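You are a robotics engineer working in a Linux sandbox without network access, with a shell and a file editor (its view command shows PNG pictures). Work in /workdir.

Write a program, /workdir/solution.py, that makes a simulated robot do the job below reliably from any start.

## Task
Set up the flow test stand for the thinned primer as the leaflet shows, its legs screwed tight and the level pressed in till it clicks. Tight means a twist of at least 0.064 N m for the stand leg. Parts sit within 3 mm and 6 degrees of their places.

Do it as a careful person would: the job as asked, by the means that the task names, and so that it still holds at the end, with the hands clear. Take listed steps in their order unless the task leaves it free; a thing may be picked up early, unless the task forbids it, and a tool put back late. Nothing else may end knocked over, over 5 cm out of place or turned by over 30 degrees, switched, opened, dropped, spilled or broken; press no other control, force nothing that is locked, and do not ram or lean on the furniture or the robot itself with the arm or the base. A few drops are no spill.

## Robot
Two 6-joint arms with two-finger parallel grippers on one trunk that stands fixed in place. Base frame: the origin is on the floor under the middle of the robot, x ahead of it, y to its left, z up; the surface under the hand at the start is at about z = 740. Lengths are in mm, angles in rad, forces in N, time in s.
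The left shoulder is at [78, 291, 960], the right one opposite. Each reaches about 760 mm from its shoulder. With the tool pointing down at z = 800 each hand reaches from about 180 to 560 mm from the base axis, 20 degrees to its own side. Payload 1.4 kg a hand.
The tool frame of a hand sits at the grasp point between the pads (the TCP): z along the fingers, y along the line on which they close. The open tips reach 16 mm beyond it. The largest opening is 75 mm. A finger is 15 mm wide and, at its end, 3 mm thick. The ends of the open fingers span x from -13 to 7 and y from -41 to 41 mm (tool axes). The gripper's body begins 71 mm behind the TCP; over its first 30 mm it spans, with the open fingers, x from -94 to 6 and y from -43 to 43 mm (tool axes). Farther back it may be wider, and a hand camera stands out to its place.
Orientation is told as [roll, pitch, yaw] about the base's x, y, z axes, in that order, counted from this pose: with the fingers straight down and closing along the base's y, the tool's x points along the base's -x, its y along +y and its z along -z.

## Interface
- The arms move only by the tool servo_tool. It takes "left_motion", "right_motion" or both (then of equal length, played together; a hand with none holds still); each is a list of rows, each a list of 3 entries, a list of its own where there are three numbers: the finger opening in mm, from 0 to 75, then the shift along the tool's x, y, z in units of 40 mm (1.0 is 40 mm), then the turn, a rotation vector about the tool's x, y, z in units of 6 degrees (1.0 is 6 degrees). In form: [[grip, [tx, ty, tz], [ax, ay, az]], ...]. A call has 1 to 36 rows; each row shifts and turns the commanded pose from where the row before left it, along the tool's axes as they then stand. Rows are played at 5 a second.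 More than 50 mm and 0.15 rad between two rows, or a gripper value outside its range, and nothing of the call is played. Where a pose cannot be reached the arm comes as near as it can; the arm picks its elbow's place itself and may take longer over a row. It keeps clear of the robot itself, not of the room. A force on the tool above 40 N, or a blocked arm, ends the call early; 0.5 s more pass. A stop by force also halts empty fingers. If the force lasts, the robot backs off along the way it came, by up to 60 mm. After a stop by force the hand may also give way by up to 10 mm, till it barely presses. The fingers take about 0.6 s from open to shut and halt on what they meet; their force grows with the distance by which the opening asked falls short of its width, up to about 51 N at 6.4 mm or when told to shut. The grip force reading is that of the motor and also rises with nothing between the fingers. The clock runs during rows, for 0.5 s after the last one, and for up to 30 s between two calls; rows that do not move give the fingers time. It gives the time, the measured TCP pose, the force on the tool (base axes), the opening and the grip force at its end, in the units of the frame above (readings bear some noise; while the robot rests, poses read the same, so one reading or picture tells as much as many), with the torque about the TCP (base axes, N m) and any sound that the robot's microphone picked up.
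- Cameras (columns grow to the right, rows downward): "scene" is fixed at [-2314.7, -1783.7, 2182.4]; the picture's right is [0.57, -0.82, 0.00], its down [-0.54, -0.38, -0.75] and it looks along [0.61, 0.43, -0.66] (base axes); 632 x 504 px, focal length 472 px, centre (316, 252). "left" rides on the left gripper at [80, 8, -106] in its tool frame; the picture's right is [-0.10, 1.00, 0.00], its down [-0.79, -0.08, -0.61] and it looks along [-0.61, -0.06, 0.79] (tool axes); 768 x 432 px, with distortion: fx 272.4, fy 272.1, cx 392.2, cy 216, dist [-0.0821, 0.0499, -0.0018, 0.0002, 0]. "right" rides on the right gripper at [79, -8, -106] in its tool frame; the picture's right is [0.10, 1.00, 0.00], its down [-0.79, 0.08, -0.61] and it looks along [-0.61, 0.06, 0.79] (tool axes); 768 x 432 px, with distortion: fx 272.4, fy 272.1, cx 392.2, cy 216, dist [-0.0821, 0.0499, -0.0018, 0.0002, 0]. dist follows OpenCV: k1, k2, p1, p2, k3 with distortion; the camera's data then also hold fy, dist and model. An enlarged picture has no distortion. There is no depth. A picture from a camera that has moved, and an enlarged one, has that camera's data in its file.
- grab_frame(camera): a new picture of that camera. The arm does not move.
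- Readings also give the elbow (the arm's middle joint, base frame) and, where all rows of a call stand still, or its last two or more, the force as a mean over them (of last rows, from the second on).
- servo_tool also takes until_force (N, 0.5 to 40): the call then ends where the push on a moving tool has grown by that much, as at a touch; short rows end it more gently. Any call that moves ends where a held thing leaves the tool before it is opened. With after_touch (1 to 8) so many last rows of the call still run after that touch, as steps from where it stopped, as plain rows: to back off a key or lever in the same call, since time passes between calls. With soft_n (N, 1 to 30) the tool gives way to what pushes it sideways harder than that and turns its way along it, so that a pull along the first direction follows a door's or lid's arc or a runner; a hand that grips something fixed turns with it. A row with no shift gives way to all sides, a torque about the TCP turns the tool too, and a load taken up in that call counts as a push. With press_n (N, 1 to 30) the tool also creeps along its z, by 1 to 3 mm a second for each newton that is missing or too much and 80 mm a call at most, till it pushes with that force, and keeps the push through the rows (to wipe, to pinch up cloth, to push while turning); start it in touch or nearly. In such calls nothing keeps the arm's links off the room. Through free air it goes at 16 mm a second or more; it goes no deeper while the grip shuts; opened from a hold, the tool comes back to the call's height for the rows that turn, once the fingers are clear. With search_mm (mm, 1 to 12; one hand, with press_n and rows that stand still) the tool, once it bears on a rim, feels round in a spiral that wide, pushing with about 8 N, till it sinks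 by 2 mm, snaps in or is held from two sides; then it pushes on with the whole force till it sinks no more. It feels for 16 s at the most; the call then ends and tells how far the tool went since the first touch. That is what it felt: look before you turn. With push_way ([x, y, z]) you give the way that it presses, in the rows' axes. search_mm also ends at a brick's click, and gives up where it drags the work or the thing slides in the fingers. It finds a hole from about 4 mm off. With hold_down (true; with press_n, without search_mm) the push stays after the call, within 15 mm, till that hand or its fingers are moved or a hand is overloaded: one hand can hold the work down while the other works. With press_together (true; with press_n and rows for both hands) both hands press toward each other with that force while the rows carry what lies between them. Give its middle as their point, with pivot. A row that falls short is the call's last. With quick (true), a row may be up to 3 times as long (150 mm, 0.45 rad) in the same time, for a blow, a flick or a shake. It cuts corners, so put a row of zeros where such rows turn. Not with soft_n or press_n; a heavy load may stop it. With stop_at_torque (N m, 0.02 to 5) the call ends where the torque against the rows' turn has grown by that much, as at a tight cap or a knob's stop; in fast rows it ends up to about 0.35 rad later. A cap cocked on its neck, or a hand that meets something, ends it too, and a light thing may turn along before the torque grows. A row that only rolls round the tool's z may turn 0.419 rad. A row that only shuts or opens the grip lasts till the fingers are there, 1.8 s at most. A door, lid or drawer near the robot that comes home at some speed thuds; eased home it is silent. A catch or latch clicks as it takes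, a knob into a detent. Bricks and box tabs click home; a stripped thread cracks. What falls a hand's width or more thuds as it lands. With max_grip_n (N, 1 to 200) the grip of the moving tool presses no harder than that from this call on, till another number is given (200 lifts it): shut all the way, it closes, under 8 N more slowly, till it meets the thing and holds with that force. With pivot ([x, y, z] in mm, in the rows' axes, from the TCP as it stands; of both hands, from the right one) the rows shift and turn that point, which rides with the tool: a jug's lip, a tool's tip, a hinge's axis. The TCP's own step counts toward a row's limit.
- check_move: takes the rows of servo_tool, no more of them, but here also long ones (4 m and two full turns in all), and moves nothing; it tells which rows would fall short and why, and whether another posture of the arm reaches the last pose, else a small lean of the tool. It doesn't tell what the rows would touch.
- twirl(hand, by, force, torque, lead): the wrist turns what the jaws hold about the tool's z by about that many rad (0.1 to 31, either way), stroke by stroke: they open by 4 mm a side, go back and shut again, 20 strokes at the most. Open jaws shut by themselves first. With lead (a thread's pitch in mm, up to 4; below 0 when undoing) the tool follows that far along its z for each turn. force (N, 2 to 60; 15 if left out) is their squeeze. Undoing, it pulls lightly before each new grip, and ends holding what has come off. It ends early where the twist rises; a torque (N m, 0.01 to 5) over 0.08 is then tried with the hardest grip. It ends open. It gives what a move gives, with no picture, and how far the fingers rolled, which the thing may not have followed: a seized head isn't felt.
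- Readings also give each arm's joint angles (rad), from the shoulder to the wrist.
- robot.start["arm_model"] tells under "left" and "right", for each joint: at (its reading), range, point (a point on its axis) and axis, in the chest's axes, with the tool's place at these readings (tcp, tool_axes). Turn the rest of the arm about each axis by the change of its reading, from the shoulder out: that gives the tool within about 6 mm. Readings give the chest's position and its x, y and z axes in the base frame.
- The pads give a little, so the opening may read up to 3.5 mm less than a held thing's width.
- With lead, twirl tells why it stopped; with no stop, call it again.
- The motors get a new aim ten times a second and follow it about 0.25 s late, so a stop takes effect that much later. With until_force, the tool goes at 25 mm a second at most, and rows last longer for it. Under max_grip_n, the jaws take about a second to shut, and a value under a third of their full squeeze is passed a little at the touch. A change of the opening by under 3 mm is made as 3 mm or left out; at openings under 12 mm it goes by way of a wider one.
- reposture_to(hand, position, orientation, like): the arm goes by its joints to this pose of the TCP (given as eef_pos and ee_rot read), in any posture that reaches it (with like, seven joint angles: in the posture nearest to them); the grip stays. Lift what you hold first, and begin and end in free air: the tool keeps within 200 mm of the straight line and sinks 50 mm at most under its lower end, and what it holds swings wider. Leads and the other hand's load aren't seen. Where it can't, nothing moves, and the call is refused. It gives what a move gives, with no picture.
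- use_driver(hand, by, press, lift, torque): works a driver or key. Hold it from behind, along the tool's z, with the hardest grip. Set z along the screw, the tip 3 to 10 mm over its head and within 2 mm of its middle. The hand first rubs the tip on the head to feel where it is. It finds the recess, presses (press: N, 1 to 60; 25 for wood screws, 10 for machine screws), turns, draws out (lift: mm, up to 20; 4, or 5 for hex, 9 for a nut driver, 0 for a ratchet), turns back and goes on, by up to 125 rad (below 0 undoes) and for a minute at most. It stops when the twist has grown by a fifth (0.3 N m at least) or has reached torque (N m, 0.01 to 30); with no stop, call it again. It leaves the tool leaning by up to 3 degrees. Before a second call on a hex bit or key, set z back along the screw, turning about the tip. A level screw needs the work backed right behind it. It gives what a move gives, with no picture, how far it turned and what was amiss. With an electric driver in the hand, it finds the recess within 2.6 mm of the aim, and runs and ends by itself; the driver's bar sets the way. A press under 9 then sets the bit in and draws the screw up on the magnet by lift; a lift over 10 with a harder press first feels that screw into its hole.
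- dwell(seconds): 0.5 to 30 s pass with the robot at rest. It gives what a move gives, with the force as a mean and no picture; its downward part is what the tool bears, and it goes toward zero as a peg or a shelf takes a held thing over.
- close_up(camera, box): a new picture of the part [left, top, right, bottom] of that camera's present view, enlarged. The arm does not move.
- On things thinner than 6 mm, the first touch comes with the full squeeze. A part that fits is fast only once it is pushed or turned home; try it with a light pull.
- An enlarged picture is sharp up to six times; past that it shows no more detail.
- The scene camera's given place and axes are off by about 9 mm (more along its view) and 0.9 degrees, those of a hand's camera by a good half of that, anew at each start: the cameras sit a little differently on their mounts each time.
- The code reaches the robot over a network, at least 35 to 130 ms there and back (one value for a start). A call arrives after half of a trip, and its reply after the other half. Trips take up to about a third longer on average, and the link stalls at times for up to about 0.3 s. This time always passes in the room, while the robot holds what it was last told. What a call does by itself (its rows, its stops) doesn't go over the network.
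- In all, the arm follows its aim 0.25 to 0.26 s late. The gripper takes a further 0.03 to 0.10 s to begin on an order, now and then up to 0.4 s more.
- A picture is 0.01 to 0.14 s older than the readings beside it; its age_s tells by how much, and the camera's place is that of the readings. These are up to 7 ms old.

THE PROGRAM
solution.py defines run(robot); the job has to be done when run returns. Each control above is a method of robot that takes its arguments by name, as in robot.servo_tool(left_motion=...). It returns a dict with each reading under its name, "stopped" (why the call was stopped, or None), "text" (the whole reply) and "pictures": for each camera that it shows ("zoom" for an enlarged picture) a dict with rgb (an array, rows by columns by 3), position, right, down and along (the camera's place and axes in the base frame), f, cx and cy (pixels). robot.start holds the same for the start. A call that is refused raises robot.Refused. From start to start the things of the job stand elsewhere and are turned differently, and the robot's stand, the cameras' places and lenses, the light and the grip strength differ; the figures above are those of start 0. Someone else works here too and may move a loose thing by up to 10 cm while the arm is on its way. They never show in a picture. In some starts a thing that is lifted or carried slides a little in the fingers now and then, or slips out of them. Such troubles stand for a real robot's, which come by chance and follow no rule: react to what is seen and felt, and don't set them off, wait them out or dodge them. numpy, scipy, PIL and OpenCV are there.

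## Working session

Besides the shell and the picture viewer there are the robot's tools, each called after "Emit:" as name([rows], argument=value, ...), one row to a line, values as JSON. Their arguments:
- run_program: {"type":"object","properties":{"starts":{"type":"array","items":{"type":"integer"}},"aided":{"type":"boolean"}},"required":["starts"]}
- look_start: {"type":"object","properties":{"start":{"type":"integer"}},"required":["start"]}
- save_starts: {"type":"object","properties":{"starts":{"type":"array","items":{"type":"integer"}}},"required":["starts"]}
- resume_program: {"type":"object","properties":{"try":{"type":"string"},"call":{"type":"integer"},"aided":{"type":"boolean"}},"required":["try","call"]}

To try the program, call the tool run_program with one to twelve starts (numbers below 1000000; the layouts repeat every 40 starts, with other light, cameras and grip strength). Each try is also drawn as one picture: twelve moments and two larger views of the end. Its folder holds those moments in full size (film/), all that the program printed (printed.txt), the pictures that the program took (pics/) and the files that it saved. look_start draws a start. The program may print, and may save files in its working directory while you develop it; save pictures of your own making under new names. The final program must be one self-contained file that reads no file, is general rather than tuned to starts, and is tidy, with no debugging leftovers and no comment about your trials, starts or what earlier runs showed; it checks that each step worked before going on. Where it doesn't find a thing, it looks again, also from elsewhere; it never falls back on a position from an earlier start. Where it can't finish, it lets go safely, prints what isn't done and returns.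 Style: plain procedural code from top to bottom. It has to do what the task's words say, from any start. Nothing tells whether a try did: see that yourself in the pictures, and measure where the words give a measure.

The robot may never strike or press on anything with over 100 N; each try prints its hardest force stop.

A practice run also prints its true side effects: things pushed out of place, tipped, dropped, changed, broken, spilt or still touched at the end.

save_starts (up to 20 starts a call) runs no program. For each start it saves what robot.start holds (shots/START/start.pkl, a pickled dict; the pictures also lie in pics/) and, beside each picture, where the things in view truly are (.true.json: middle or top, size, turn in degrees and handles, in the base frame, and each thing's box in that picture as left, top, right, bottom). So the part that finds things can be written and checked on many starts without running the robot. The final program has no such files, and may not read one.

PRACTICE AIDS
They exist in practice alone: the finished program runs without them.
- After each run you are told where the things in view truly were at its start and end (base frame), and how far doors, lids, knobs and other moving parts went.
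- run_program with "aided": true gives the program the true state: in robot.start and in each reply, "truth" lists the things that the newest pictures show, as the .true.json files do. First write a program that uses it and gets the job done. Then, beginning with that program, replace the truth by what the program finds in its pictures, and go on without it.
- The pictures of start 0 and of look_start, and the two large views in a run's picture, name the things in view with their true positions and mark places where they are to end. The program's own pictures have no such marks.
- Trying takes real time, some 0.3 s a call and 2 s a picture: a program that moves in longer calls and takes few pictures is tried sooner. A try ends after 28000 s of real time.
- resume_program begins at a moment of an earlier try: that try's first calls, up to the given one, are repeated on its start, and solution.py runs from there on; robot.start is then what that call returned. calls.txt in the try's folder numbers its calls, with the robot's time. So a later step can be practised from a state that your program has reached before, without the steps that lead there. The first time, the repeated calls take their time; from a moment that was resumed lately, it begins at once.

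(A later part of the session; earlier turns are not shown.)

View /workdir/runs/002_start1/pics/000_right.png

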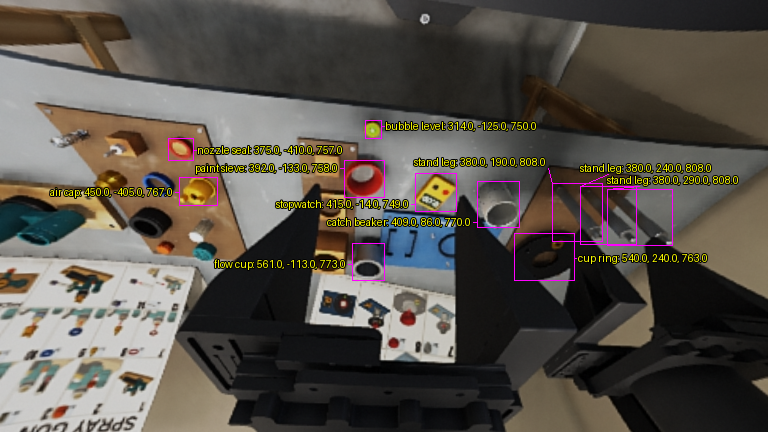

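View /workdir/runs/002_start1/pics/000_left.png

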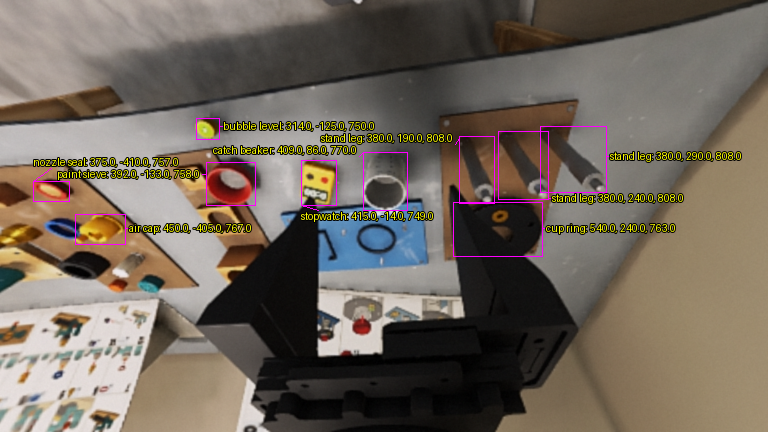

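```bash
cd /workdir; python3 - <<'E'
import json,glob
for s in range(20):
    seen={}
    for c in ['scene','left','right']:
        for t in json.load(open(f'shots/{s}/pics/000_{c}.true.json'))['things']:
            seen[(t['name'],tuple(t['centre']))]=t
    print('---',s)
    for k,t in sorted(seen.items()): print('  ',t['name'],t['centre'],t['size'],t['yaw'],t['tilt'],t['foot_top_z'], {a:b for a,b in t.items() if a not in ('name','centre','size','yaw','tilt','foot_top_z','box')} or '')
E
cat > solution.py <<'E'
import numpy as np
from scipy.spatial.transform import Rotation as Rot
R0=np.diag([-1.,1,-1])
def pose(r,h):
    return np.array(r[h+'_eef_pos'],float), Rot.from_euler('xyz',r[h+'_ee_rot']).as_matrix()@R0
def rows_to(p,R,p1,R1,g,step=30,astep=0.1):
    rv=Rot.from_matrix(R.T@R1).as_rotvec()
    n=max(1,int(np.ceil(max(np.linalg.norm(p1-p)/step,np.linalg.norm(rv)/astep))))
    rows=[]
    for i in range(n):
        Ri=R@Rot.from_rotvec(rv*i/n).as_matrix()
        rows.append([g,list(Ri.T@(p1-p)/n/40),list(rv/n/np.radians(6))])
    return rows
def run(robot):
    r=robot.start
    p,R=pose(r,'left')
    R1=Rot.from_euler('xyz',[0,-0.75,-0.2]).as_matrix()@R0
    r=robot.servo_tool(left_motion=rows_to(p,R,np.array([480,80,1060.]),R1,75))
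    print(r['text']); print(r.keys()); print(r['pictures'].keys())
    r=robot.grab_frame(camera='left')
    print(r['text'])
    r=robot.close_up(camera='left',box=[200,0,584,216])
    print(r['text']); print({k:(v if k!='rgb' else v.shape) for k,v in r['pictures']['zoom'].items()})
    r=robot.close_up(camera='scene',box=[270,20,400,130])
    r=robot.close_up(camera='scene',box=[290,30,380,100])
E
```

```text
--- 0
   air cap [400.0, -455.0, 767.0] [41.0, 40.0, 42.0] -90.0 0 [746.0, 788.0] 
   bubble level [270.0, -86.0, 750.0] [22.0, 22.0, 21.0] 101.0 0 [740.0, 761.0] 
   catch beaker [367.0, 371.0, 770.0] [52.0, 52.0, 60.0] -125.0 0 [740.0, 800.0] 
   cup ring [490.0, 190.0, 763.0] [136.0, 136.0, 11.0] -90.0 0 [758.0, 769.0] 
   flow cup [520.0, -171.0, 773.0] [58.0, 58.0, 66.0] 72.0 0 [740.0, 806.0] 
   nozzle seal [325.0, -460.0, 757.0] [32.0, 30.0, 4.0] -90.0 0 [755.0, 759.0] 
   paint sieve [406.0, -295.0, 758.0] [58.0, 58.0, 28.0] 61.0 13 [736.0, 781.0] 
   stand leg [330.0, 140.0, 808.0] [18.0, 18.0, 124.0] -90.0 0 [746.0, 870.0] 
   stand leg [330.0, 190.0, 808.0] [18.0, 18.0, 124.0] -90.0 0 [746.0, 870.0] 
   stand leg [330.0, 240.0, 808.0] [18.0, 18.0, 124.0] -90.0 0 [746.0, 870.0] 
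   stopwatch [369.0, -47.0, 749.0] [44.0, 60.0, 18.0] 68.0 0 [740.0, 758.0] 
--- 1
   air cap [450.0, -405.0, 767.0] [41.0, 40.0, 42.0] -90.0 0 [746.0, 788.0] 
   bubble level [314.0, -125.0, 750.0] [22.0, 22.0, 21.0] 109.0 0 [740.0, 761.0] 
   catch beaker [409.0, 86.0, 770.0] [52.0, 52.0, 60.0] -124.0 0 [740.0, 800.0] 
   cup ring [540.0, 240.0, 763.0] [136.0, 136.0, 11.0] -90.0 0 [758.0, 769.0] 
   flow cup [561.0, -113.0, 773.0] [58.0, 58.0, 66.0] -45.0 0 [740.0, 806.0] 
   nozzle seal [375.0, -410.0, 757.0] [32.0, 30.0, 4.0] -90.0 0 [755.0, 759.0] 
   paint sieve [392.0, -133.0, 758.0] [58.0, 58.0, 28.0] -163.0 12 [737.0, 779.0] 
   stand leg [380.0, 190.0, 808.0] [18.0, 18.0, 124.0] -90.0 0 [746.0, 870.0] 
   stand leg [380.0, 240.0, 808.0] [18.0, 18.0, 124.0] -90.0 0 [746.0, 870.0] 
   stand leg [380.0, 290.0, 808.0] [18.0, 18.0, 124.0] -90.0 0 [746.0, 870.0] 
   stopwatch [415.0, -14.0, 749.0] [44.0, 60.0, 18.0] -115.0 0 [740.0, 758.0] 
--- 2
   air baffle [500.0, -525.0, 752.0] [41.0, 41.0, 12.0] -90.0 0 [746.0, 758.0] 
   air cap [500.0, -455.0, 767.0] [41.0, 40.0, 42.0] -90.0 0 [746.0, 788.0] 
   air filter [585.0, -475.0, 767.0] [24.0, 24.0, 42.0] -90.0 0 [746.0, 788.0] 
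   bubble level [501.0, -235.0, 756.0] [22.0, 22.0, 21.0] 82.0 0 [746.0, 767.0] 
   catch beaker [458.0, 52.0, 770.0] [52.0, 52.0, 60.0] 4.0 0 [740.0, 800.0] 
   cup ring [590.0, 190.0, 763.0] [136.0, 136.0, 11.0] -90.0 0 [758.0, 769.0] 
   flow cup [419.0, -327.0, 773.0] [58.0, 58.0, 66.0] 55.0 0 [740.0, 806.0] 
   nozzle seal [425.0, -460.0, 757.0] [32.0, 30.0, 4.0] -90.0 0 [755.0, 759.0] 
   paint nozzle [500.0, -595.0, 767.0] [30.0, 29.0, 42.0] -90.0 0 [746.0, 788.0] 
   paint sieve [658.0, -314.0, 754.0] [58.0, 58.0, 28.0] -165.0 0 [740.0, 768.0] 
   stand leg [430.0, 140.0, 808.0] [18.0, 18.0, 124.0] -90.0 0 [746.0, 870.0] 
   stand leg [430.0, 190.0, 808.0] [18.0, 18.0, 124.0] -90.0 0 [746.0, 870.0] 
   stand leg [430.0, 240.0, 808.0] [18.0, 18.0, 124.0] -90.0 0 [746.0, 870.0] 
   stopwatch [415.0, -101.0, 749.0] [44.0, 60.0, 18.0] 35.0 0 [740.0, 758.0] 
   valve spring [425.0, -595.0, 764.0] [13.0, 13.0, 36.0] -90.0 0 [746.0, 782.0] 
   valve stem [425.0, -530.0, 773.0] [13.0, 13.0, 51.0] -90.0 0 [748.0, 799.0] 
--- 3
   air cap [450.0, -355.0, 767.0] [41.0, 40.0, 42.0] -90.0 0 [746.0, 788.0] 
   bubble level [386.0, -59.0, 750.0] [22.0, 22.0, 21.0] -37.0 0 [740.0, 761.0] 
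   catch beaker [486.0, 419.0, 770.0] [52.0, 52.0, 60.0] 40.0 0 [740.0, 800.0] 
   cup ring [540.0, 290.0, 763.0] [136.0, 136.0, 11.0] -90.0 0 [758.0, 769.0] 
   flow cup [418.0, 71.0, 773.0] [58.0, 58.0, 66.0] -90.0 0 [740.0, 806.0] 
   nozzle seal [375.0, -360.0, 757.0] [32.0, 30.0, 4.0] -90.0 0 [755.0, 759.0] 
   paint sieve [328.0, 24.0, 754.0] [58.0, 58.0, 28.0] -66.0 0 [740.0, 768.0] 
   stand leg [380.0, 240.0, 808.0] [18.0, 18.0, 124.0] -90.0 0 [746.0, 870.0] 
   stand leg [380.0, 290.0, 808.0] [18.0, 18.0, 124.0] -90.0 0 [746.0, 870.0] 
   stand leg [380.0, 340.0, 808.0] [18.0, 18.0, 124.0] -90.0 0 [746.0, 870.0] 
   stopwatch [412.0, 158.0, 749.0] [44.0, 60.0, 18.0] 124.0 0 [740.0, 758.0] 
--- 4
   air baffle [500.0, -525.0, 752.0] [41.0, 41.0, 12.0] -90.0 0 [746.0, 758.0] 
   air cap [500.0, -455.0, 767.0] [41.0, 40.0, 42.0] -90.0 0 [746.0, 788.0] 
   air filter [585.0, -475.0, 767.0] [24.0, 24.0, 42.0] -90.0 0 [746.0, 788.0] 
   bubble level [510.0, -238.0, 757.0] [22.0, 22.0, 21.0] 120.0 90 [742.0, 772.0] 
   catch beaker [376.0, 54.0, 770.0] [52.0, 52.0, 60.0] -168.0 0 [740.0, 800.0] 
   cup ring [590.0, 190.0, 763.0] [136.0, 136.0, 11.0] -90.0 0 [758.0, 769.0] 
   flow cup [503.0, -125.0, 773.0] [58.0, 58.0, 66.0] 0.0 0 [740.0, 806.0] 
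   nozzle seal [425.0, -460.0, 757.0] [32.0, 30.0, 4.0] -90.0 0 [755.0, 759.0] 
   paint sieve [482.0, 35.0, 754.0] [58.0, 58.0, 28.0] -5.0 0 [740.0, 768.0] 
   stand leg [430.0, 140.0, 808.0] [18.0, 18.0, 124.0] -90.0 0 [746.0, 870.0] 
   stand leg [430.0, 190.0, 808.0] [18.0, 18.0, 124.0] -90.0 0 [746.0, 870.0] 
   stand leg [430.0, 240.0, 808.0] [18.0, 18.0, 124.0] -90.0 0 [746.0, 870.0] 
   stopwatch [414.0, -149.0, 749.0] [44.0, 60.0, 18.0] -75.0 0 [740.0, 758.0] 
   valve spring [425.0, -595.0, 764.0] [13.0, 13.0, 36.0] -90.0 0 [746.0, 782.0] 
   valve stem [425.0, -530.0, 773.0] [13.0, 13.0, 51.0] -90.0 0 [748.0, 799.0] 
--- 5
   air baffle [400.0, -475.0, 752.0] [41.0, 41.0, 12.0] -90.0 0 [746.0, 758.0] 
   air cap [400.0, -405.0, 767.0] [41.0, 40.0, 42.0] -90.0 0 [746.0, 788.0] 
   air filter [485.0, -425.0, 767.0] [24.0, 24.0, 42.0] -90.0 0 [746.0, 788.0] 
   catch beaker [252.0, 152.0, 770.0] [52.0, 52.0, 60.0] -111.0 0 [740.0, 800.0] 
   cup ring [490.0, 240.0, 763.0] [136.0, 136.0, 11.0] -90.0 0 [758.0, 769.0] 
   flow cup [343.0, 68.0, 773.0] [58.0, 58.0, 66.0] 62.0 0 [740.0, 806.0] 
   leaflet [692.0, -63.0, 873.0] [420.0, 193.0, 265.0] -92.0 0 [740.0, 1005.0] 
   nozzle seal [325.0, -410.0, 757.0] [32.0, 30.0, 4.0] -90.0 0 [755.0, 759.0] 
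   paint sieve [363.0, -300.0, 754.0] [58.0, 58.0, 28.0] 9.0 0 [740.0, 768.0] 
   stand leg [330.0, 190.0, 808.0] [18.0, 18.0, 124.0] -90.0 0 [746.0, 870.0] 
   stand leg [330.0, 240.0, 808.0] [18.0, 18.0, 124.0] -90.0 0 [746.0, 870.0] 
   stand leg [330.0, 290.0, 808.0] [18.0, 18.0, 124.0] -90.0 0 [746.0, 870.0] 
   stopwatch [290.0, -82.0, 749.0] [44.0, 60.0, 18.0] 8.0 0 [740.0, 758.0] 
   valve stem [325.0, -480.0, 773.0] [13.0, 13.0, 51.0] -90.0 0 [748.0, 799.0] 
--- 6
   air baffle [400.0, -425.0, 752.0] [41.0, 41.0, 12.0] -90.0 0 [746.0, 758.0] 
   air cap [400.0, -355.0, 767.0] [41.0, 40.0, 42.0] -90.0 0 [746.0, 788.0] 
   air filter [485.0, -375.0, 767.0] [24.0, 24.0, 42.0] -90.0 0 [746.0, 788.0] 
   bubble level [346.0, 201.0, 750.0] [22.0, 22.0, 21.0] 73.0 0 [740.0, 761.0] 
   catch beaker [372.0, 80.0, 770.0] [52.0, 52.0, 60.0] -56.0 0 [740.0, 800.0] 
   cup ring [490.0, 290.0, 763.0] [136.0, 136.0, 11.0] -90.0 0 [758.0, 769.0] 
   flow cup [287.0, -194.0, 773.0] [58.0, 58.0, 66.0] 108.0 0 [740.0, 806.0] 
   nozzle seal [325.0, -360.0, 757.0] [32.0, 30.0, 4.0] -90.0 0 [755.0, 759.0] 
   paint sieve [447.0, -246.0, 754.0] [58.0, 58.0, 28.0] 63.0 0 [740.0, 768.0] 
   stand leg [330.0, 240.0, 808.0] [18.0, 18.0, 124.0] -90.0 0 [746.0, 870.0] 
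   stand leg [330.0, 290.0, 808.0] [18.0, 18.0, 124.0] -90.0 0 [746.0, 870.0] 
   stand leg [330.0, 340.0, 808.0] [18.0, 18.0, 124.0] -90.0 0 [746.0, 870.0] 
   stopwatch [283.0, 13.0, 749.0] [44.0, 60.0, 18.0] -6.0 0 [740.0, 758.0] 
   valve stem [325.0, -430.0, 773.0] [13.0, 13.0, 51.0] -90.0 0 [748.0, 799.0] 
--- 7
   air baffle [450.0, -525.0, 752.0] [41.0, 41.0, 12.0] -90.0 0 [746.0, 758.0] 
   air cap [450.0, -455.0, 767.0] [41.0, 40.0, 42.0] -90.0 0 [746.0, 788.0] 
   air filter [535.0, -475.0, 767.0] [24.0, 24.0, 42.0] -90.0 0 [746.0, 788.0] 
   bubble level [321.0, -109.0, 750.0] [22.0, 22.0, 21.0] 41.0 0 [740.0, 761.0] 
   catch beaker [402.0, -8.0, 770.0] [52.0, 52.0, 60.0] 85.0 0 [740.0, 800.0] 
   cup ring [540.0, 190.0, 763.0] [136.0, 136.0, 11.0] -90.0 0 [758.0, 769.0] 
   flow cup [550.0, -349.0, 773.0] [58.0, 58.0, 66.0] 52.0 0 [740.0, 806.0] 
   nozzle seal [375.0, -460.0, 757.0] [32.0, 30.0, 4.0] -90.0 0 [755.0, 759.0] 
   paint nozzle [450.0, -595.0, 767.0] [30.0, 29.0, 42.0] -90.0 0 [746.0, 788.0] 
   paint sieve [414.0, -304.0, 757.0] [58.0, 58.0, 28.0] 140.0 9 [737.0, 777.0] 
   stand leg [380.0, 140.0, 808.0] [18.0, 18.0, 124.0] -90.0 0 [746.0, 870.0] 
   stand leg [380.0, 190.0, 808.0] [18.0, 18.0, 124.0] -90.0 0 [746.0, 870.0] 
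   stand leg [380.0, 240.0, 808.0] [18.0, 18.0, 124.0] -90.0 0 [746.0, 870.0] 
   stopwatch [402.0, -97.0, 749.0] [44.0, 60.0, 18.0] -95.0 0 [740.0, 758.0] 
   valve spring [375.0, -595.0, 764.0] [13.0, 13.0, 36.0] -90.0 0 [746.0, 782.0] 
   valve stem [375.0, -530.0, 773.0] [13.0, 13.0, 51.0] -90.0 0 [748.0, 799.0] 
--- 8
   air baffle [450.0, -425.0, 752.0] [41.0, 41.0, 12.0] -90.0 0 [746.0, 758.0] 
   air cap [450.0, -355.0, 767.0] [41.0, 40.0, 42.0] -90.0 0 [746.0, 788.0] 
   air filter [535.0, -375.0, 767.0] [24.0, 24.0, 42.0] -90.0 0 [746.0, 788.0] 
   bubble level [361.0, -36.0, 750.0] [22.0, 22.0, 21.0] -27.0 0 [740.0, 761.0] 
   catch beaker [351.0, 127.0, 770.0] [52.0, 52.0, 60.0] 111.0 0 [740.0, 800.0] 
   cup ring [540.0, 290.0, 763.0] [136.0, 136.0, 11.0] -90.0 0 [758.0, 769.0] 
   flow cup [351.0, -228.0, 766.0] [58.0, 58.0, 66.0] 134.0 82 [727.0, 804.0] 
   nozzle seal [375.0, -360.0, 757.0] [32.0, 30.0, 4.0] -90.0 0 [755.0, 759.0] 
   paint sieve [473.0, -250.0, 754.0] [58.0, 58.0, 28.0] -107.0 0 [740.0, 768.0] 
   stand leg [380.0, 240.0, 808.0] [18.0, 18.0, 124.0] -90.0 0 [746.0, 870.0] 
   stand leg [380.0, 290.0, 808.0] [18.0, 18.0, 124.0] -90.0 0 [746.0, 870.0] 
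   stand leg [380.0, 340.0, 808.0] [18.0, 18.0, 124.0] -90.0 0 [746.0, 870.0] 
   stopwatch [399.0, 37.0, 749.0] [44.0, 60.0, 18.0] 176.0 0 [740.0, 758.0] 
   valve spring [375.0, -495.0, 764.0] [13.0, 13.0, 36.0] -90.0 0 [746.0, 782.0] 
   valve stem [375.0, -430.0, 773.0] [13.0, 13.0, 51.0] -90.0 0 [748.0, 799.0] 
--- 9
   air baffle [400.0, -375.0, 752.0] [41.0, 41.0, 12.0] -90.0 0 [746.0, 758.0] 
   air cap [400.0, -305.0, 767.0] [41.0, 40.0, 42.0] -90.0 0 [746.0, 788.0] 
   bubble level [375.0, 153.0, 750.0] [22.0, 22.0, 21.0] -174.0 0 [740.0, 761.0] 
   catch beaker [274.0, -9.0, 770.0] [52.0, 52.0, 60.0] 46.0 0 [740.0, 800.0] 
   cup ring [490.0, 340.0, 763.0] [136.0, 136.0, 11.0] -90.0 0 [758.0, 769.0] 
   flow cup [619.0, -106.0, 773.0] [58.0, 58.0, 66.0] 146.0 0 [740.0, 806.0] 
   nozzle seal [325.0, -310.0, 757.0] [32.0, 30.0, 4.0] -90.0 0 [755.0, 759.0] 
   paint nozzle [400.0, -445.0, 767.0] [30.0, 29.0, 42.0] -90.0 0 [746.0, 788.0] 
   paint sieve [366.0, -18.0, 754.0] [58.0, 58.0, 28.0] -74.0 0 [740.0, 768.0] 
   ring nut [485.0, -420.0, 760.0] [54.0, 54.0, 29.0] -90.0 0 [746.0, 775.0] 
   stand leg [330.0, 290.0, 808.0] [18.0, 18.0, 124.0] -90.0 0 [746.0, 870.0] 
   stand leg [330.0, 340.0, 808.0] [18.0, 18.0, 124.0] -90.0 0 [746.0, 870.0] 
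   stand leg [330.0, 390.0, 808.0] [18.0, 18.0, 124.0] -90.0 0 [746.0, 870.0] 
   stopwatch [389.0, -192.0, 749.0] [44.0, 60.0, 18.0] 95.0 0 [740.0, 758.0] 
   valve spring [325.0, -445.0, 764.0] [13.0, 13.0, 36.0] -90.0 0 [746.0, 782.0] 
   valve stem [325.0, -380.0, 773.0] [13.0, 13.0, 51.0] -90.0 0 [748.0, 799.0] 
--- 10
   air cap [400.0, -355.0, 767.0] [41.0, 40.0, 42.0] -90.0 0 [746.0, 788.0] 
   bubble level [608.0, 12.0, 750.0] [22.0, 22.0, 21.0] -21.0 0 [740.0, 761.0] 
   catch beaker [516.0, 459.0, 770.0] [52.0, 52.0, 60.0] -90.0 0 [740.0, 800.0] 
   cup ring [490.0, 290.0, 763.0] [136.0, 136.0, 11.0] -90.0 0 [758.0, 769.0] 
   flow cup [578.0, -242.0, 773.0] [58.0, 58.0, 66.0] -107.0 0 [740.0, 806.0] 
   leaflet [746.0, 146.0, 873.0] [420.0, 193.0, 265.0] -92.0 0 [740.0, 1005.0] 
   nozzle seal [325.0, -360.0, 757.0] [32.0, 30.0, 4.0] -90.0 0 [755.0, 759.0] 
   paint sieve [439.0, -263.0, 754.0] [58.0, 58.0, 28.0] 15.0 0 [740.0, 768.0] 
   stand leg [330.0, 240.0, 808.0] [18.0, 18.0, 124.0] -90.0 0 [746.0, 870.0] 
   stand leg [330.0, 290.0, 808.0] [18.0, 18.0, 124.0] -90.0 0 [746.0, 870.0] 
   stand leg [330.0, 340.0, 808.0] [18.0, 18.0, 124.0] -90.0 0 [746.0, 870.0] 
   stopwatch [313.0, 34.0, 749.0] [44.0, 60.0, 18.0] 33.0 0 [740.0, 758.0] 
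   valve stem [325.0, -430.0, 773.0] [13.0, 13.0, 51.0] -90.0 0 [748.0, 799.0] 
--- 11
   air baffle [350.0, -425.0, 752.0] [41.0, 41.0, 12.0] -90.0 0 [746.0, 758.0] 
   air cap [350.0, -355.0, 767.0] [41.0, 40.0, 42.0] -90.0 0 [746.0, 788.0] 
   air filter [435.0, -375.0, 767.0] [24.0, 24.0, 42.0] -90.0 0 [746.0, 788.0] 
   bubble level [223.0, -29.0, 750.0] [22.0, 22.0, 21.0] -147.0 0 [740.0, 761.0] 
   catch beaker [288.0, -51.0, 770.0] [52.0, 52.0, 60.0] 84.0 0 [740.0, 800.0] 
   cup ring [440.0, 290.0, 763.0] [136.0, 136.0, 11.0] -90.0 0 [758.0, 769.0] 
   flow cup [283.0, -219.0, 773.0] [58.0, 58.0, 66.0] 117.0 0 [740.0, 806.0] 
   nozzle seal [275.0, -360.0, 757.0] [32.0, 30.0, 4.0] -90.0 0 [755.0, 759.0] 
   paint nozzle [350.0, -495.0, 767.0] [30.0, 29.0, 42.0] -90.0 0 [746.0, 788.0] 
   paint sieve [247.0, 147.0, 754.0] [58.0, 58.0, 28.0] -165.0 0 [740.0, 768.0] 
   stand leg [280.0, 240.0, 808.0] [18.0, 18.0, 124.0] -90.0 0 [746.0, 870.0] 
   stand leg [280.0, 290.0, 808.0] [18.0, 18.0, 124.0] -90.0 0 [746.0, 870.0] 
   stand leg [280.0, 340.0, 808.0] [18.0, 18.0, 124.0] -90.0 0 [746.0, 870.0] 
   stopwatch [298.0, 39.0, 749.0] [44.0, 60.0, 18.0] 86.0 0 [740.0, 758.0] 
   valve spring [275.0, -495.0, 764.0] [13.0, 13.0, 36.0] -90.0 0 [746.0, 782.0] 
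   valve stem [275.0, -430.0, 773.0] [13.0, 13.0, 51.0] -90.0 0 [748.0, 799.0] 
--- 12
   air baffle [450.0, -525.0, 752.0] [41.0, 41.0, 12.0] -90.0 0 [746.0, 758.0] 
   air cap [450.0, -455.0, 767.0] [41.0, 40.0, 42.0] -90.0 0 [746.0, 788.0] 
   air filter [535.0, -475.0, 767.0] [24.0, 24.0, 42.0] -90.0 0 [746.0, 788.0] 
   bubble level [437.0, -340.0, 750.0] [22.0, 22.0, 21.0] -177.0 0 [740.0, 761.0] 
   catch beaker [418.0, 49.0, 770.0] [52.0, 52.0, 60.0] 51.0 0 [740.0, 800.0] 
   cup ring [540.0, 190.0, 763.0] [136.0, 136.0, 11.0] -90.0 0 [758.0, 769.0] 
   flow cup [598.0, -177.0, 773.0] [58.0, 58.0, 66.0] 12.0 0 [740.0, 806.0] 
   nozzle seal [375.0, -460.0, 757.0] [32.0, 30.0, 4.0] -90.0 0 [755.0, 759.0] 
   paint sieve [452.0, -180.0, 757.0] [58.0, 58.0, 28.0] 79.0 11 [737.0, 777.0] 
   stand leg [380.0, 140.0, 808.0] [18.0, 18.0, 124.0] -90.0 0 [746.0, 870.0] 
   stand leg [380.0, 190.0, 808.0] [18.0, 18.0, 124.0] -90.0 0 [746.0, 870.0] 
   stand leg [380.0, 240.0, 808.0] [18.0, 18.0, 124.0] -90.0 0 [746.0, 870.0] 
   stopwatch [352.0, -142.0, 749.0] [44.0, 60.0, 18.0] 166.0 0 [740.0, 758.0] 
   valve spring [375.0, -595.0, 764.0] [13.0, 13.0, 36.0] -90.0 0 [746.0, 782.0] 
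   valve stem [375.0, -530.0, 773.0] [13.0, 13.0, 51.0] -90.0 0 [748.0, 799.0] 
--- 13
   air baffle [450.0, -475.0, 752.0] [41.0, 41.0, 12.0] -90.0 0 [746.0, 758.0] 
   air cap [450.0, -405.0, 767.0] [41.0, 40.0, 42.0] -90.0 0 [746.0, 788.0] 
   air filter [535.0, -425.0, 767.0] [24.0, 24.0, 42.0] -90.0 0 [746.0, 788.0] 
   catch beaker [347.0, 371.0, 770.0] [52.0, 52.0, 60.0] -156.0 0 [740.0, 800.0] 
   cup ring [540.0, 240.0, 763.0] [136.0, 136.0, 11.0] -90.0 0 [758.0, 769.0] 
   flow cup [392.0, -54.0, 773.0] [58.0, 58.0, 66.0] 77.0 0 [740.0, 806.0] 
   nozzle seal [375.0, -410.0, 757.0] [32.0, 30.0, 4.0] -90.0 0 [755.0, 759.0] 
   paint nozzle [450.0, -545.0, 767.0] [30.0, 29.0, 42.0] -90.0 0 [746.0, 788.0] 
   paint sieve [425.0, -259.0, 754.0] [58.0, 58.0, 28.0] -56.0 0 [740.0, 768.0] 
   ring nut [535.0, -520.0, 760.0] [54.0, 54.0, 29.0] -90.0 0 [746.0, 775.0] 
   stand leg [380.0, 190.0, 808.0] [18.0, 18.0, 124.0] -90.0 0 [746.0, 870.0] 
   stand leg [380.0, 240.0, 808.0] [18.0, 18.0, 124.0] -90.0 0 [746.0, 870.0] 
   stand leg [380.0, 290.0, 808.0] [18.0, 18.0, 124.0] -90.0 0 [746.0, 870.0] 
   stopwatch [622.0, -289.0, 749.0] [44.0, 60.0, 18.0] -52.0 0 [740.0, 758.0] 
   valve spring [375.0, -545.0, 764.0] [13.0, 13.0, 36.0] -90.0 0 [746.0, 782.0] 
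   valve stem [375.0, -480.0, 773.0] [13.0, 13.0, 51.0] -90.0 0 [748.0, 799.0] 
--- 14
   air cap [400.0, -405.0, 767.0] [41.0, 40.0, 42.0] -90.0 0 [746.0, 788.0] 
   bubble level [602.0, 100.0, 750.0] [22.0, 22.0, 21.0] 124.0 180 [740.0, 761.0] 
   catch beaker [330.0, 92.0, 770.0] [52.0, 52.0, 60.0] -157.0 0 [740.0, 800.0] 
   cup ring [490.0, 240.0, 763.0] [136.0, 136.0, 11.0] -90.0 0 [758.0, 769.0] 
   flow cup [495.0, -290.0, 766.0] [58.0, 58.0, 66.0] 179.0 83 [727.0, 805.0] 
   nozzle seal [325.0, -410.0, 757.0] [32.0, 30.0, 4.0] -90.0 0 [755.0, 759.0] 
   paint sieve [397.0, -310.0, 754.0] [58.0, 58.0, 28.0] -29.0 0 [740.0, 768.0] 
   stand leg [330.0, 190.0, 808.0] [18.0, 18.0, 124.0] -90.0 0 [746.0, 870.0] 
   stand leg [330.0, 240.0, 808.0] [18.0, 18.0, 124.0] -90.0 0 [746.0, 870.0] 
   stand leg [330.0, 290.0, 808.0] [18.0, 18.0, 124.0] -90.0 0 [746.0, 870.0] 
   stopwatch [355.0, -74.0, 749.0] [44.0, 60.0, 18.0] 83.0 0 [740.0, 758.0] 
--- 15
   air baffle [450.0, -525.0, 752.0] [41.0, 41.0, 12.0] -90.0 0 [746.0, 758.0] 
   air cap [450.0, -455.0, 767.0] [41.0, 40.0, 42.0] -90.0 0 [746.0, 788.0] 
   air filter [535.0, -475.0, 767.0] [24.0, 24.0, 42.0] -90.0 0 [746.0, 788.0] 
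   bubble level [640.0, -84.0, 750.0] [22.0, 22.0, 21.0] 23.0 0 [740.0, 761.0] 
   catch beaker [400.0, 5.0, 770.0] [52.0, 52.0, 60.0] 0.0 0 [740.0, 800.0] 
   cup ring [540.0, 190.0, 763.0] [136.0, 136.0, 11.0] -90.0 0 [758.0, 769.0] 
   flow cup [359.0, -131.0, 773.0] [58.0, 58.0, 66.0] -163.0 0 [740.0, 806.0] 
   nozzle seal [375.0, -460.0, 757.0] [32.0, 30.0, 4.0] -90.0 0 [755.0, 759.0] 
   paint nozzle [450.0, -595.0, 767.0] [30.0, 29.0, 42.0] -90.0 0 [746.0, 788.0] 
   paint sieve [469.0, -345.0, 754.0] [58.0, 58.0, 28.0] 44.0 0 [740.0, 768.0] 
   stand leg [380.0, 140.0, 808.0] [18.0, 18.0, 124.0] -90.0 0 [746.0, 870.0] 
   stand leg [380.0, 190.0, 808.0] [18.0, 18.0, 124.0] -90.0 0 [746.0, 870.0] 
   stand leg [380.0, 240.0, 808.0] [18.0, 18.0, 124.0] -90.0 0 [746.0, 870.0] 
   stopwatch [373.0, -361.0, 749.0] [44.0, 60.0, 18.0] -27.0 0 [740.0, 758.0] 
   valve spring [375.0, -595.0, 764.0] [13.0, 13.0, 36.0] -90.0 0 [746.0, 782.0] 
   valve stem [375.0, -530.0, 773.0] [13.0, 13.0, 51.0] -90.0 0 [748.0, 799.0] 
--- 16
   air baffle [500.0, -375.0, 752.0] [41.0, 41.0, 12.0] -90.0 0 [746.0, 758.0] 
   air cap [500.0, -305.0, 767.0] [41.0, 40.0, 42.0] -90.0 0 [746.0, 788.0] 
   air filter [585.0, -325.0, 767.0] [24.0, 24.0, 42.0] -90.0 0 [746.0, 788.0] 
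   bubble level [366.0, -145.0, 750.0] [22.0, 22.0, 21.0] -176.0 0 [740.0, 761.0] 
   catch beaker [479.0, 120.0, 770.0] [52.0, 52.0, 60.0] -38.0 0 [740.0, 800.0] 
   cup ring [590.0, 340.0, 763.0] [136.0, 136.0, 11.0] -90.0 0 [758.0, 769.0] 
   flow cup [544.0, -31.0, 767.0] [58.0, 58.0, 66.0] 105.0 43 [717.0, 818.0] 
   nozzle seal [425.0, -310.0, 757.0] [32.0, 30.0, 4.0] -90.0 0 [755.0, 759.0] 
   paint nozzle [500.0, -445.0, 767.0] [30.0, 29.0, 42.0] -90.0 0 [746.0, 788.0] 
   paint sieve [544.0, -199.0, 754.0] [58.0, 58.0, 28.0] 166.0 0 [740.0, 768.0] 
   stand leg [430.0, 290.0, 808.0] [18.0, 18.0, 124.0] -90.0 0 [746.0, 870.0] 
   stand leg [430.0, 340.0, 808.0] [18.0, 18.0, 124.0] -90.0 0 [746.0, 870.0] 
   stand leg [430.0, 390.0, 808.0] [18.0, 18.0, 124.0] -90.0 0 [746.0, 870.0] 
   stopwatch [440.0, 15.0, 749.0] [44.0, 60.0, 18.0] 3.0 0 [740.0, 758.0] 
   valve spring [425.0, -445.0, 764.0] [13.0, 13.0, 36.0] -90.0 0 [746.0, 782.0] 
   valve stem [425.0, -380.0, 773.0] [13.0, 13.0, 51.0] -90.0 0 [748.0, 799.0] 
--- 17
   air cap [500.0, -455.0, 767.0] [41.0, 40.0, 42.0] -90.0 0 [746.0, 788.0] 
   bubble level [527.0, -158.0, 750.0] [22.0, 22.0, 21.0] -90.0 0 [740.0, 761.0] 
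   catch beaker [427.0, 18.0, 770.0] [52.0, 52.0, 60.0] 69.0 0 [740.0, 800.0] 
   cup ring [590.0, 190.0, 763.0] [136.0, 136.0, 11.0] -90.0 0 [758.0, 769.0] 
   flow cup [687.0, -1.0, 766.0] [58.0, 58.0, 66.0] 143.0 48 [714.0, 818.0] 
   nozzle seal [425.0, -460.0, 757.0] [32.0, 30.0, 4.0] -90.0 0 [755.0, 759.0] 
   paint sieve [364.0, -313.0, 754.0] [58.0, 58.0, 28.0] 128.0 0 [740.0, 768.0] 
   stand leg [430.0, 140.0, 808.0] [18.0, 18.0, 124.0] -90.0 0 [746.0, 870.0] 
   stand leg [430.0, 190.0, 808.0] [18.0, 18.0, 124.0] -90.0 0 [746.0, 870.0] 
   stand leg [430.0, 240.0, 808.0] [18.0, 18.0, 124.0] -90.0 0 [746.0, 870.0] 
   stopwatch [444.0, -117.0, 749.0] [44.0, 60.0, 18.0] 96.0 0 [740.0, 758.0] 
--- 18
   air baffle [400.0, -375.0, 752.0] [41.0, 41.0, 12.0] -90.0 0 [746.0, 758.0] 
   air cap [400.0, -305.0, 767.0] [41.0, 40.0, 42.0] -90.0 0 [746.0, 788.0] 
   air filter [485.0, -325.0, 767.0] [24.0, 24.0, 42.0] -90.0 0 [746.0, 788.0] 
   bubble level [368.0, 203.0, 750.0] [22.0, 22.0, 21.0] 33.0 0 [740.0, 761.0] 
   catch beaker [308.0, 205.0, 770.0] [52.0, 52.0, 60.0] 7.0 0 [740.0, 800.0] 
   cup ring [490.0, 340.0, 763.0] [136.0, 136.0, 11.0] -90.0 0 [758.0, 769.0] 
   flow cup [598.0, 29.0, 766.0] [58.0, 58.0, 66.0] -76.0 48 [714.0, 817.0] 
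   nozzle seal [325.0, -310.0, 757.0] [32.0, 30.0, 4.0] -90.0 0 [755.0, 759.0] 
   paint sieve [427.0, -194.0, 754.0] [58.0, 58.0, 28.0] 178.0 0 [740.0, 768.0] 
   stand leg [330.0, 290.0, 808.0] [18.0, 18.0, 124.0] -90.0 0 [746.0, 870.0] 
   stand leg [330.0, 340.0, 808.0] [18.0, 18.0, 124.0] -90.0 0 [746.0, 870.0] 
   stand leg [330.0, 390.0, 808.0] [18.0, 18.0, 124.0] -90.0 0 [746.0, 870.0] 
   stopwatch [331.0, 110.0, 749.0] [44.0, 60.0, 18.0] 133.0 0 [740.0, 758.0] 
   valve stem [325.0, -380.0, 773.0] [13.0, 13.0, 51.0] -90.0 0 [748.0, 799.0] 
--- 19
   air cap [500.0, -405.0, 767.0] [41.0, 40.0, 42.0] -90.0 0 [746.0, 788.0] 
   bubble level [703.0, 23.0, 750.0] [22.0, 22.0, 21.0] -169.0 0 [740.0, 761.0] 
   catch beaker [429.0, 63.0, 770.0] [52.0, 52.0, 60.0] 16.0 0 [740.0, 800.0] 
   cup ring [590.0, 240.0, 763.0] [136.0, 136.0, 11.0] -90.0 0 [758.0, 769.0] 
   flow cup [402.0, -45.0, 773.0] [58.0, 58.0, 66.0] 64.0 0 [740.0, 806.0] 
   nozzle seal [425.0, -410.0, 757.0] [32.0, 30.0, 4.0] -90.0 0 [755.0, 759.0] 
   paint sieve [631.0, -298.0, 754.0] [58.0, 58.0, 28.0] -20.0 0 [740.0, 768.0] 
   stand leg [430.0, 190.0, 808.0] [18.0, 18.0, 124.0] -90.0 0 [746.0, 870.0] 
   stand leg [430.0, 240.0, 808.0] [18.0, 18.0, 124.0] -90.0 0 [746.0, 870.0] 
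   stand leg [430.0, 290.0, 808.0] [18.0, 18.0, 124.0] -90.0 0 [746.0, 870.0] 
   stopwatch [409.0, -307.0, 749.0] [44.0, 60.0, 18.0] -65.0 0 [740.0, 758.0] 
   valve stem [425.0, -480.0, 773.0] [13.0, 13.0, 51.0] -90.0 0 [748.0, 799.0] 
```

Emit:
run_program(starts=[0], aided=true)

```text
start 0: the program ran to its end; ended at 2 s after 5 calls; force stops 0; side effects: none; picture: runs/003_start0/film.png
truly, at the start (base frame, mm): catch beaker middle [367.0, 371.0, 770.0], turned -125.0 degrees; cup ring middle [490.0, 190.0, 763.0], turned -90.0 degrees; flow cup middle [520.0, -171.0, 773.0], turned 72.0 degrees; paint sieve middle [406.0, -295.0, 758.0], turned 61.0 degrees; stopwatch middle [369.0, -47.0, 749.0], turned 68.0 degrees; stand leg middle [330.0, 240.0, 808.0], turned -90.0 degrees; stand leg middle [330.0, 190.0, 808.0], turned -90.0 degrees; stand leg middle [330.0, 140.0, 808.0], turned -90.0 degrees; bubble level middle [270.0, -86.0, 750.0], turned 101.0 degrees; air cap middle [400.0, -455.0, 767.0], turned -90.0 degrees; nozzle seal middle [325.0, -460.0, 757.0], turned -90.0 degrees
truly, at the end (base frame, mm): catch beaker middle [367.0, 371.0, 770.0], turned -125.0 degrees; cup ring middle [490.0, 190.0, 763.0], turned -90.0 degrees; flow cup middle [520.0, -171.0, 773.0], turned 72.0 degrees; paint sieve middle [406.0, -295.0, 758.0], turned 61.0 degrees; stopwatch middle [369.0, -47.0, 749.0], turned 68.0 degrees; stand leg middle [330.0, 240.0, 808.0], turned -90.0 degrees; stand leg middle [330.0, 190.0, 808.0], turned -90.0 degrees; stand leg middle [330.0, 140.0, 808.0], turned -90.0 degrees; bubble level middle [270.0, -86.0, 750.0], turned 101.0 degrees; leaflet middle [715.0, 95.0, 873.0], turned -98.0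 degrees; air cap middle [400.0, -455.0, 767.0], turned -90.0 degrees; nozzle seal middle [325.0, -460.0, 757.0], turned -90.0 degrees
time: 2.2
left_eef_pos: [474.4, 82.5, 1061.7]
left_ee_rot: [-0.012, -0.738, -0.189]
left_contact_force: [-0.7, 1.3, -0.1]
left_moment: [-0.03, 0.04, 0.03]
left_finger_gap: 75.0
left_grip_force: 0.2
left_joint angles: [0.538, 0.302, 0.0, 1.276, 0.852, 1.791, 0.264]
left_elbow: [144.9, 250.2, 1212.2]
right_eef_pos: [318.1, -98.3, 962.7]
right_ee_rot: [0.011, -0.002, 0.005]
right_contact_force: [0.0, 0.4, 0.0]
right_moment: [-0.03, 0.0, 0.01]
right_finger_gap: 75.0
right_grip_force: 0.0
right_joint angles: [0.585, 0.346, 0.0, 1.485, 1.304, 1.564, 0.581]
right_elbow: [151.0, -238.9, 1208.2]
left joints allow a turn about the tool's z of: [2.269, -1.745]
chest position: [-0.0, 0.0, 960.0]
chest axes: [[1.0, 0.0, 0.0], [0.0, 1.0, 0.0], [0.0, 0.0, 1.0]]
dict_keys(['stopped', 'text', 'time', 'left_eef_pos', 'left_ee_rot', 'left_contact_force', 'left_moment', 'left_finger_gap', 'left_grip_force', 'left_joint angles', 'left_elbow', 'right_eef_pos', 'right_ee_rot', 'right_contact_force', 'right_moment', 'right_finger_gap', 'right_grip_force', 'right_joint angles', 'right_elbow', "left joints allow a turn about the tool's z of", 'chest position', 'chest axes', 'truth', 'pictures'])
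dict_keys([])
taken
1.94 times; it has an f, cx and cy of its own
{'position': array([ 348.6,  115.5, 1085.8]), 'right': array([0.2669, 0.9619, 0.0588]), 'down': array([ 0.1541, -0.1029,  0.9827]), 'along': array([ 0.9513, -0.2532, -0.1757]), 'f': 527.5, 'cx': 384.5, 'cy': 432.7, 'age_s': 0.115, 'rgb': (435, 768, 3)}
```

```bash
cd /workdir; ls -R runs/003_start0; cat runs/003_start0/calls.txt
```

```text
runs/003_start0:
calls.txt
film
film.png
pics
printed.txt
solution.py

runs/003_start0/film:
00_0s.png
01_0s.png
02_0s.png
03_0s.png
04_0s.png
05_0s.png
06_2s.png
07_2s.png
08_2s.png
09_2s.png
10_2s.png
11_2s.png

runs/003_start0/pics:
000_left.json
000_left.png
000_right.json
000_right.png
000_scene.json
000_scene.png
002_left.json
002_left.png
003_zoom.json
003_zoom.png
004_zoom.json
004_zoom.png
005_zoom.json
005_zoom.png
1 2.2 s servo_tool
2 2.2 s grab_frame
3 2.3 s close_up
4 2.4 s close_up
5 2.4 s close_up
```

View /workdir/runs/003_start0/film.png

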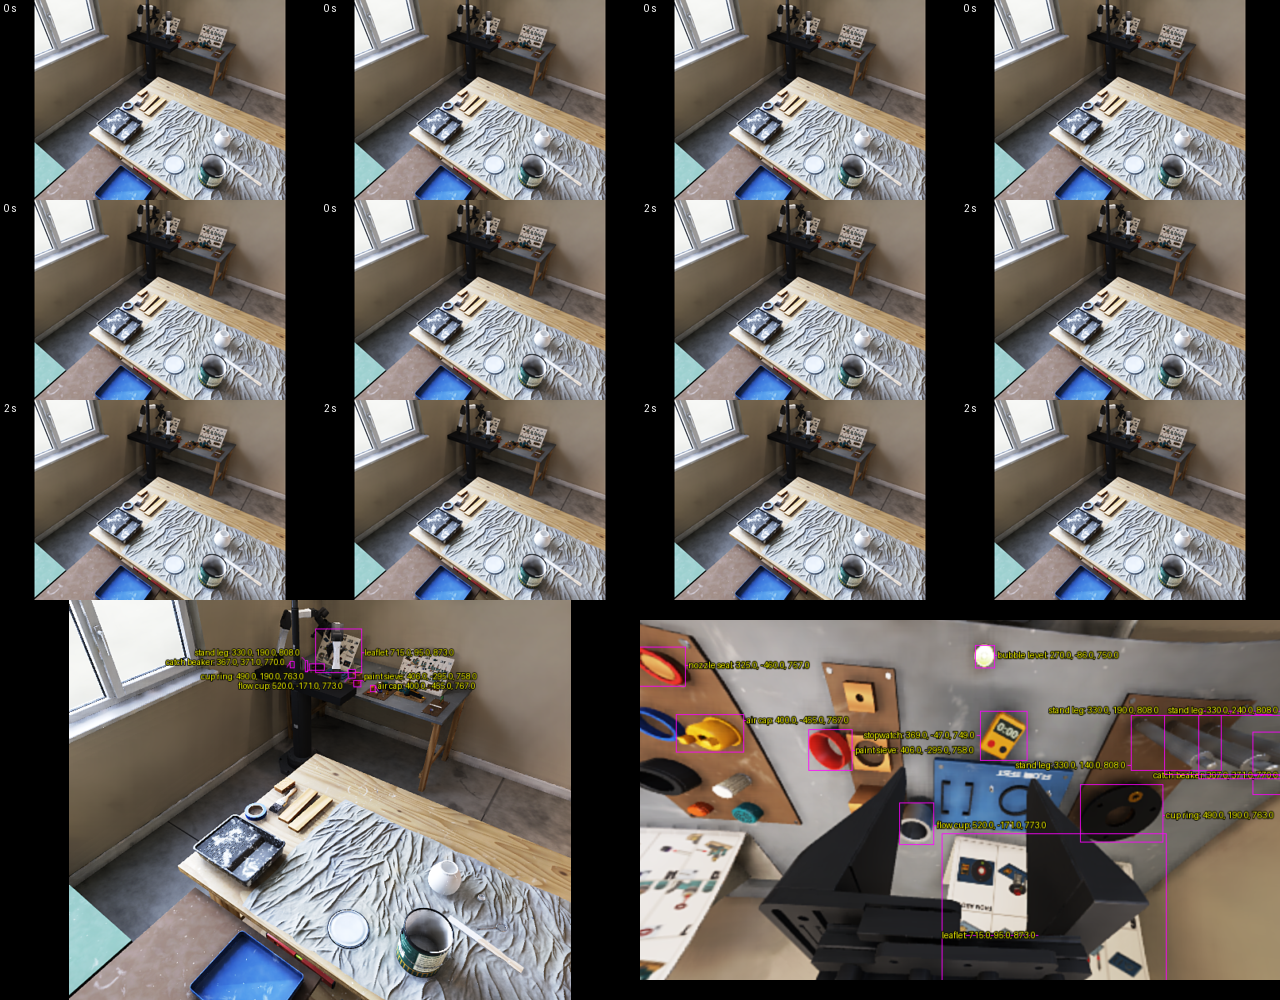

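```bash
cd /workdir; mkdir -p v; python3 -c "
import cv2,numpy as np
a=cv2.imread('runs/003_start0/pics/002_left.png')[::-1,::-1]
b=cv2.imread('runs/003_start0/pics/003_zoom.png')[::-1,::-1]
cv2.imwrite('v/a.png',cv2.resize(np.vstack([a,b]),None,fx=1.5,fy=1.5,interpolation=cv2.INTER_CUBIC))"
```

```text
(no output)
```

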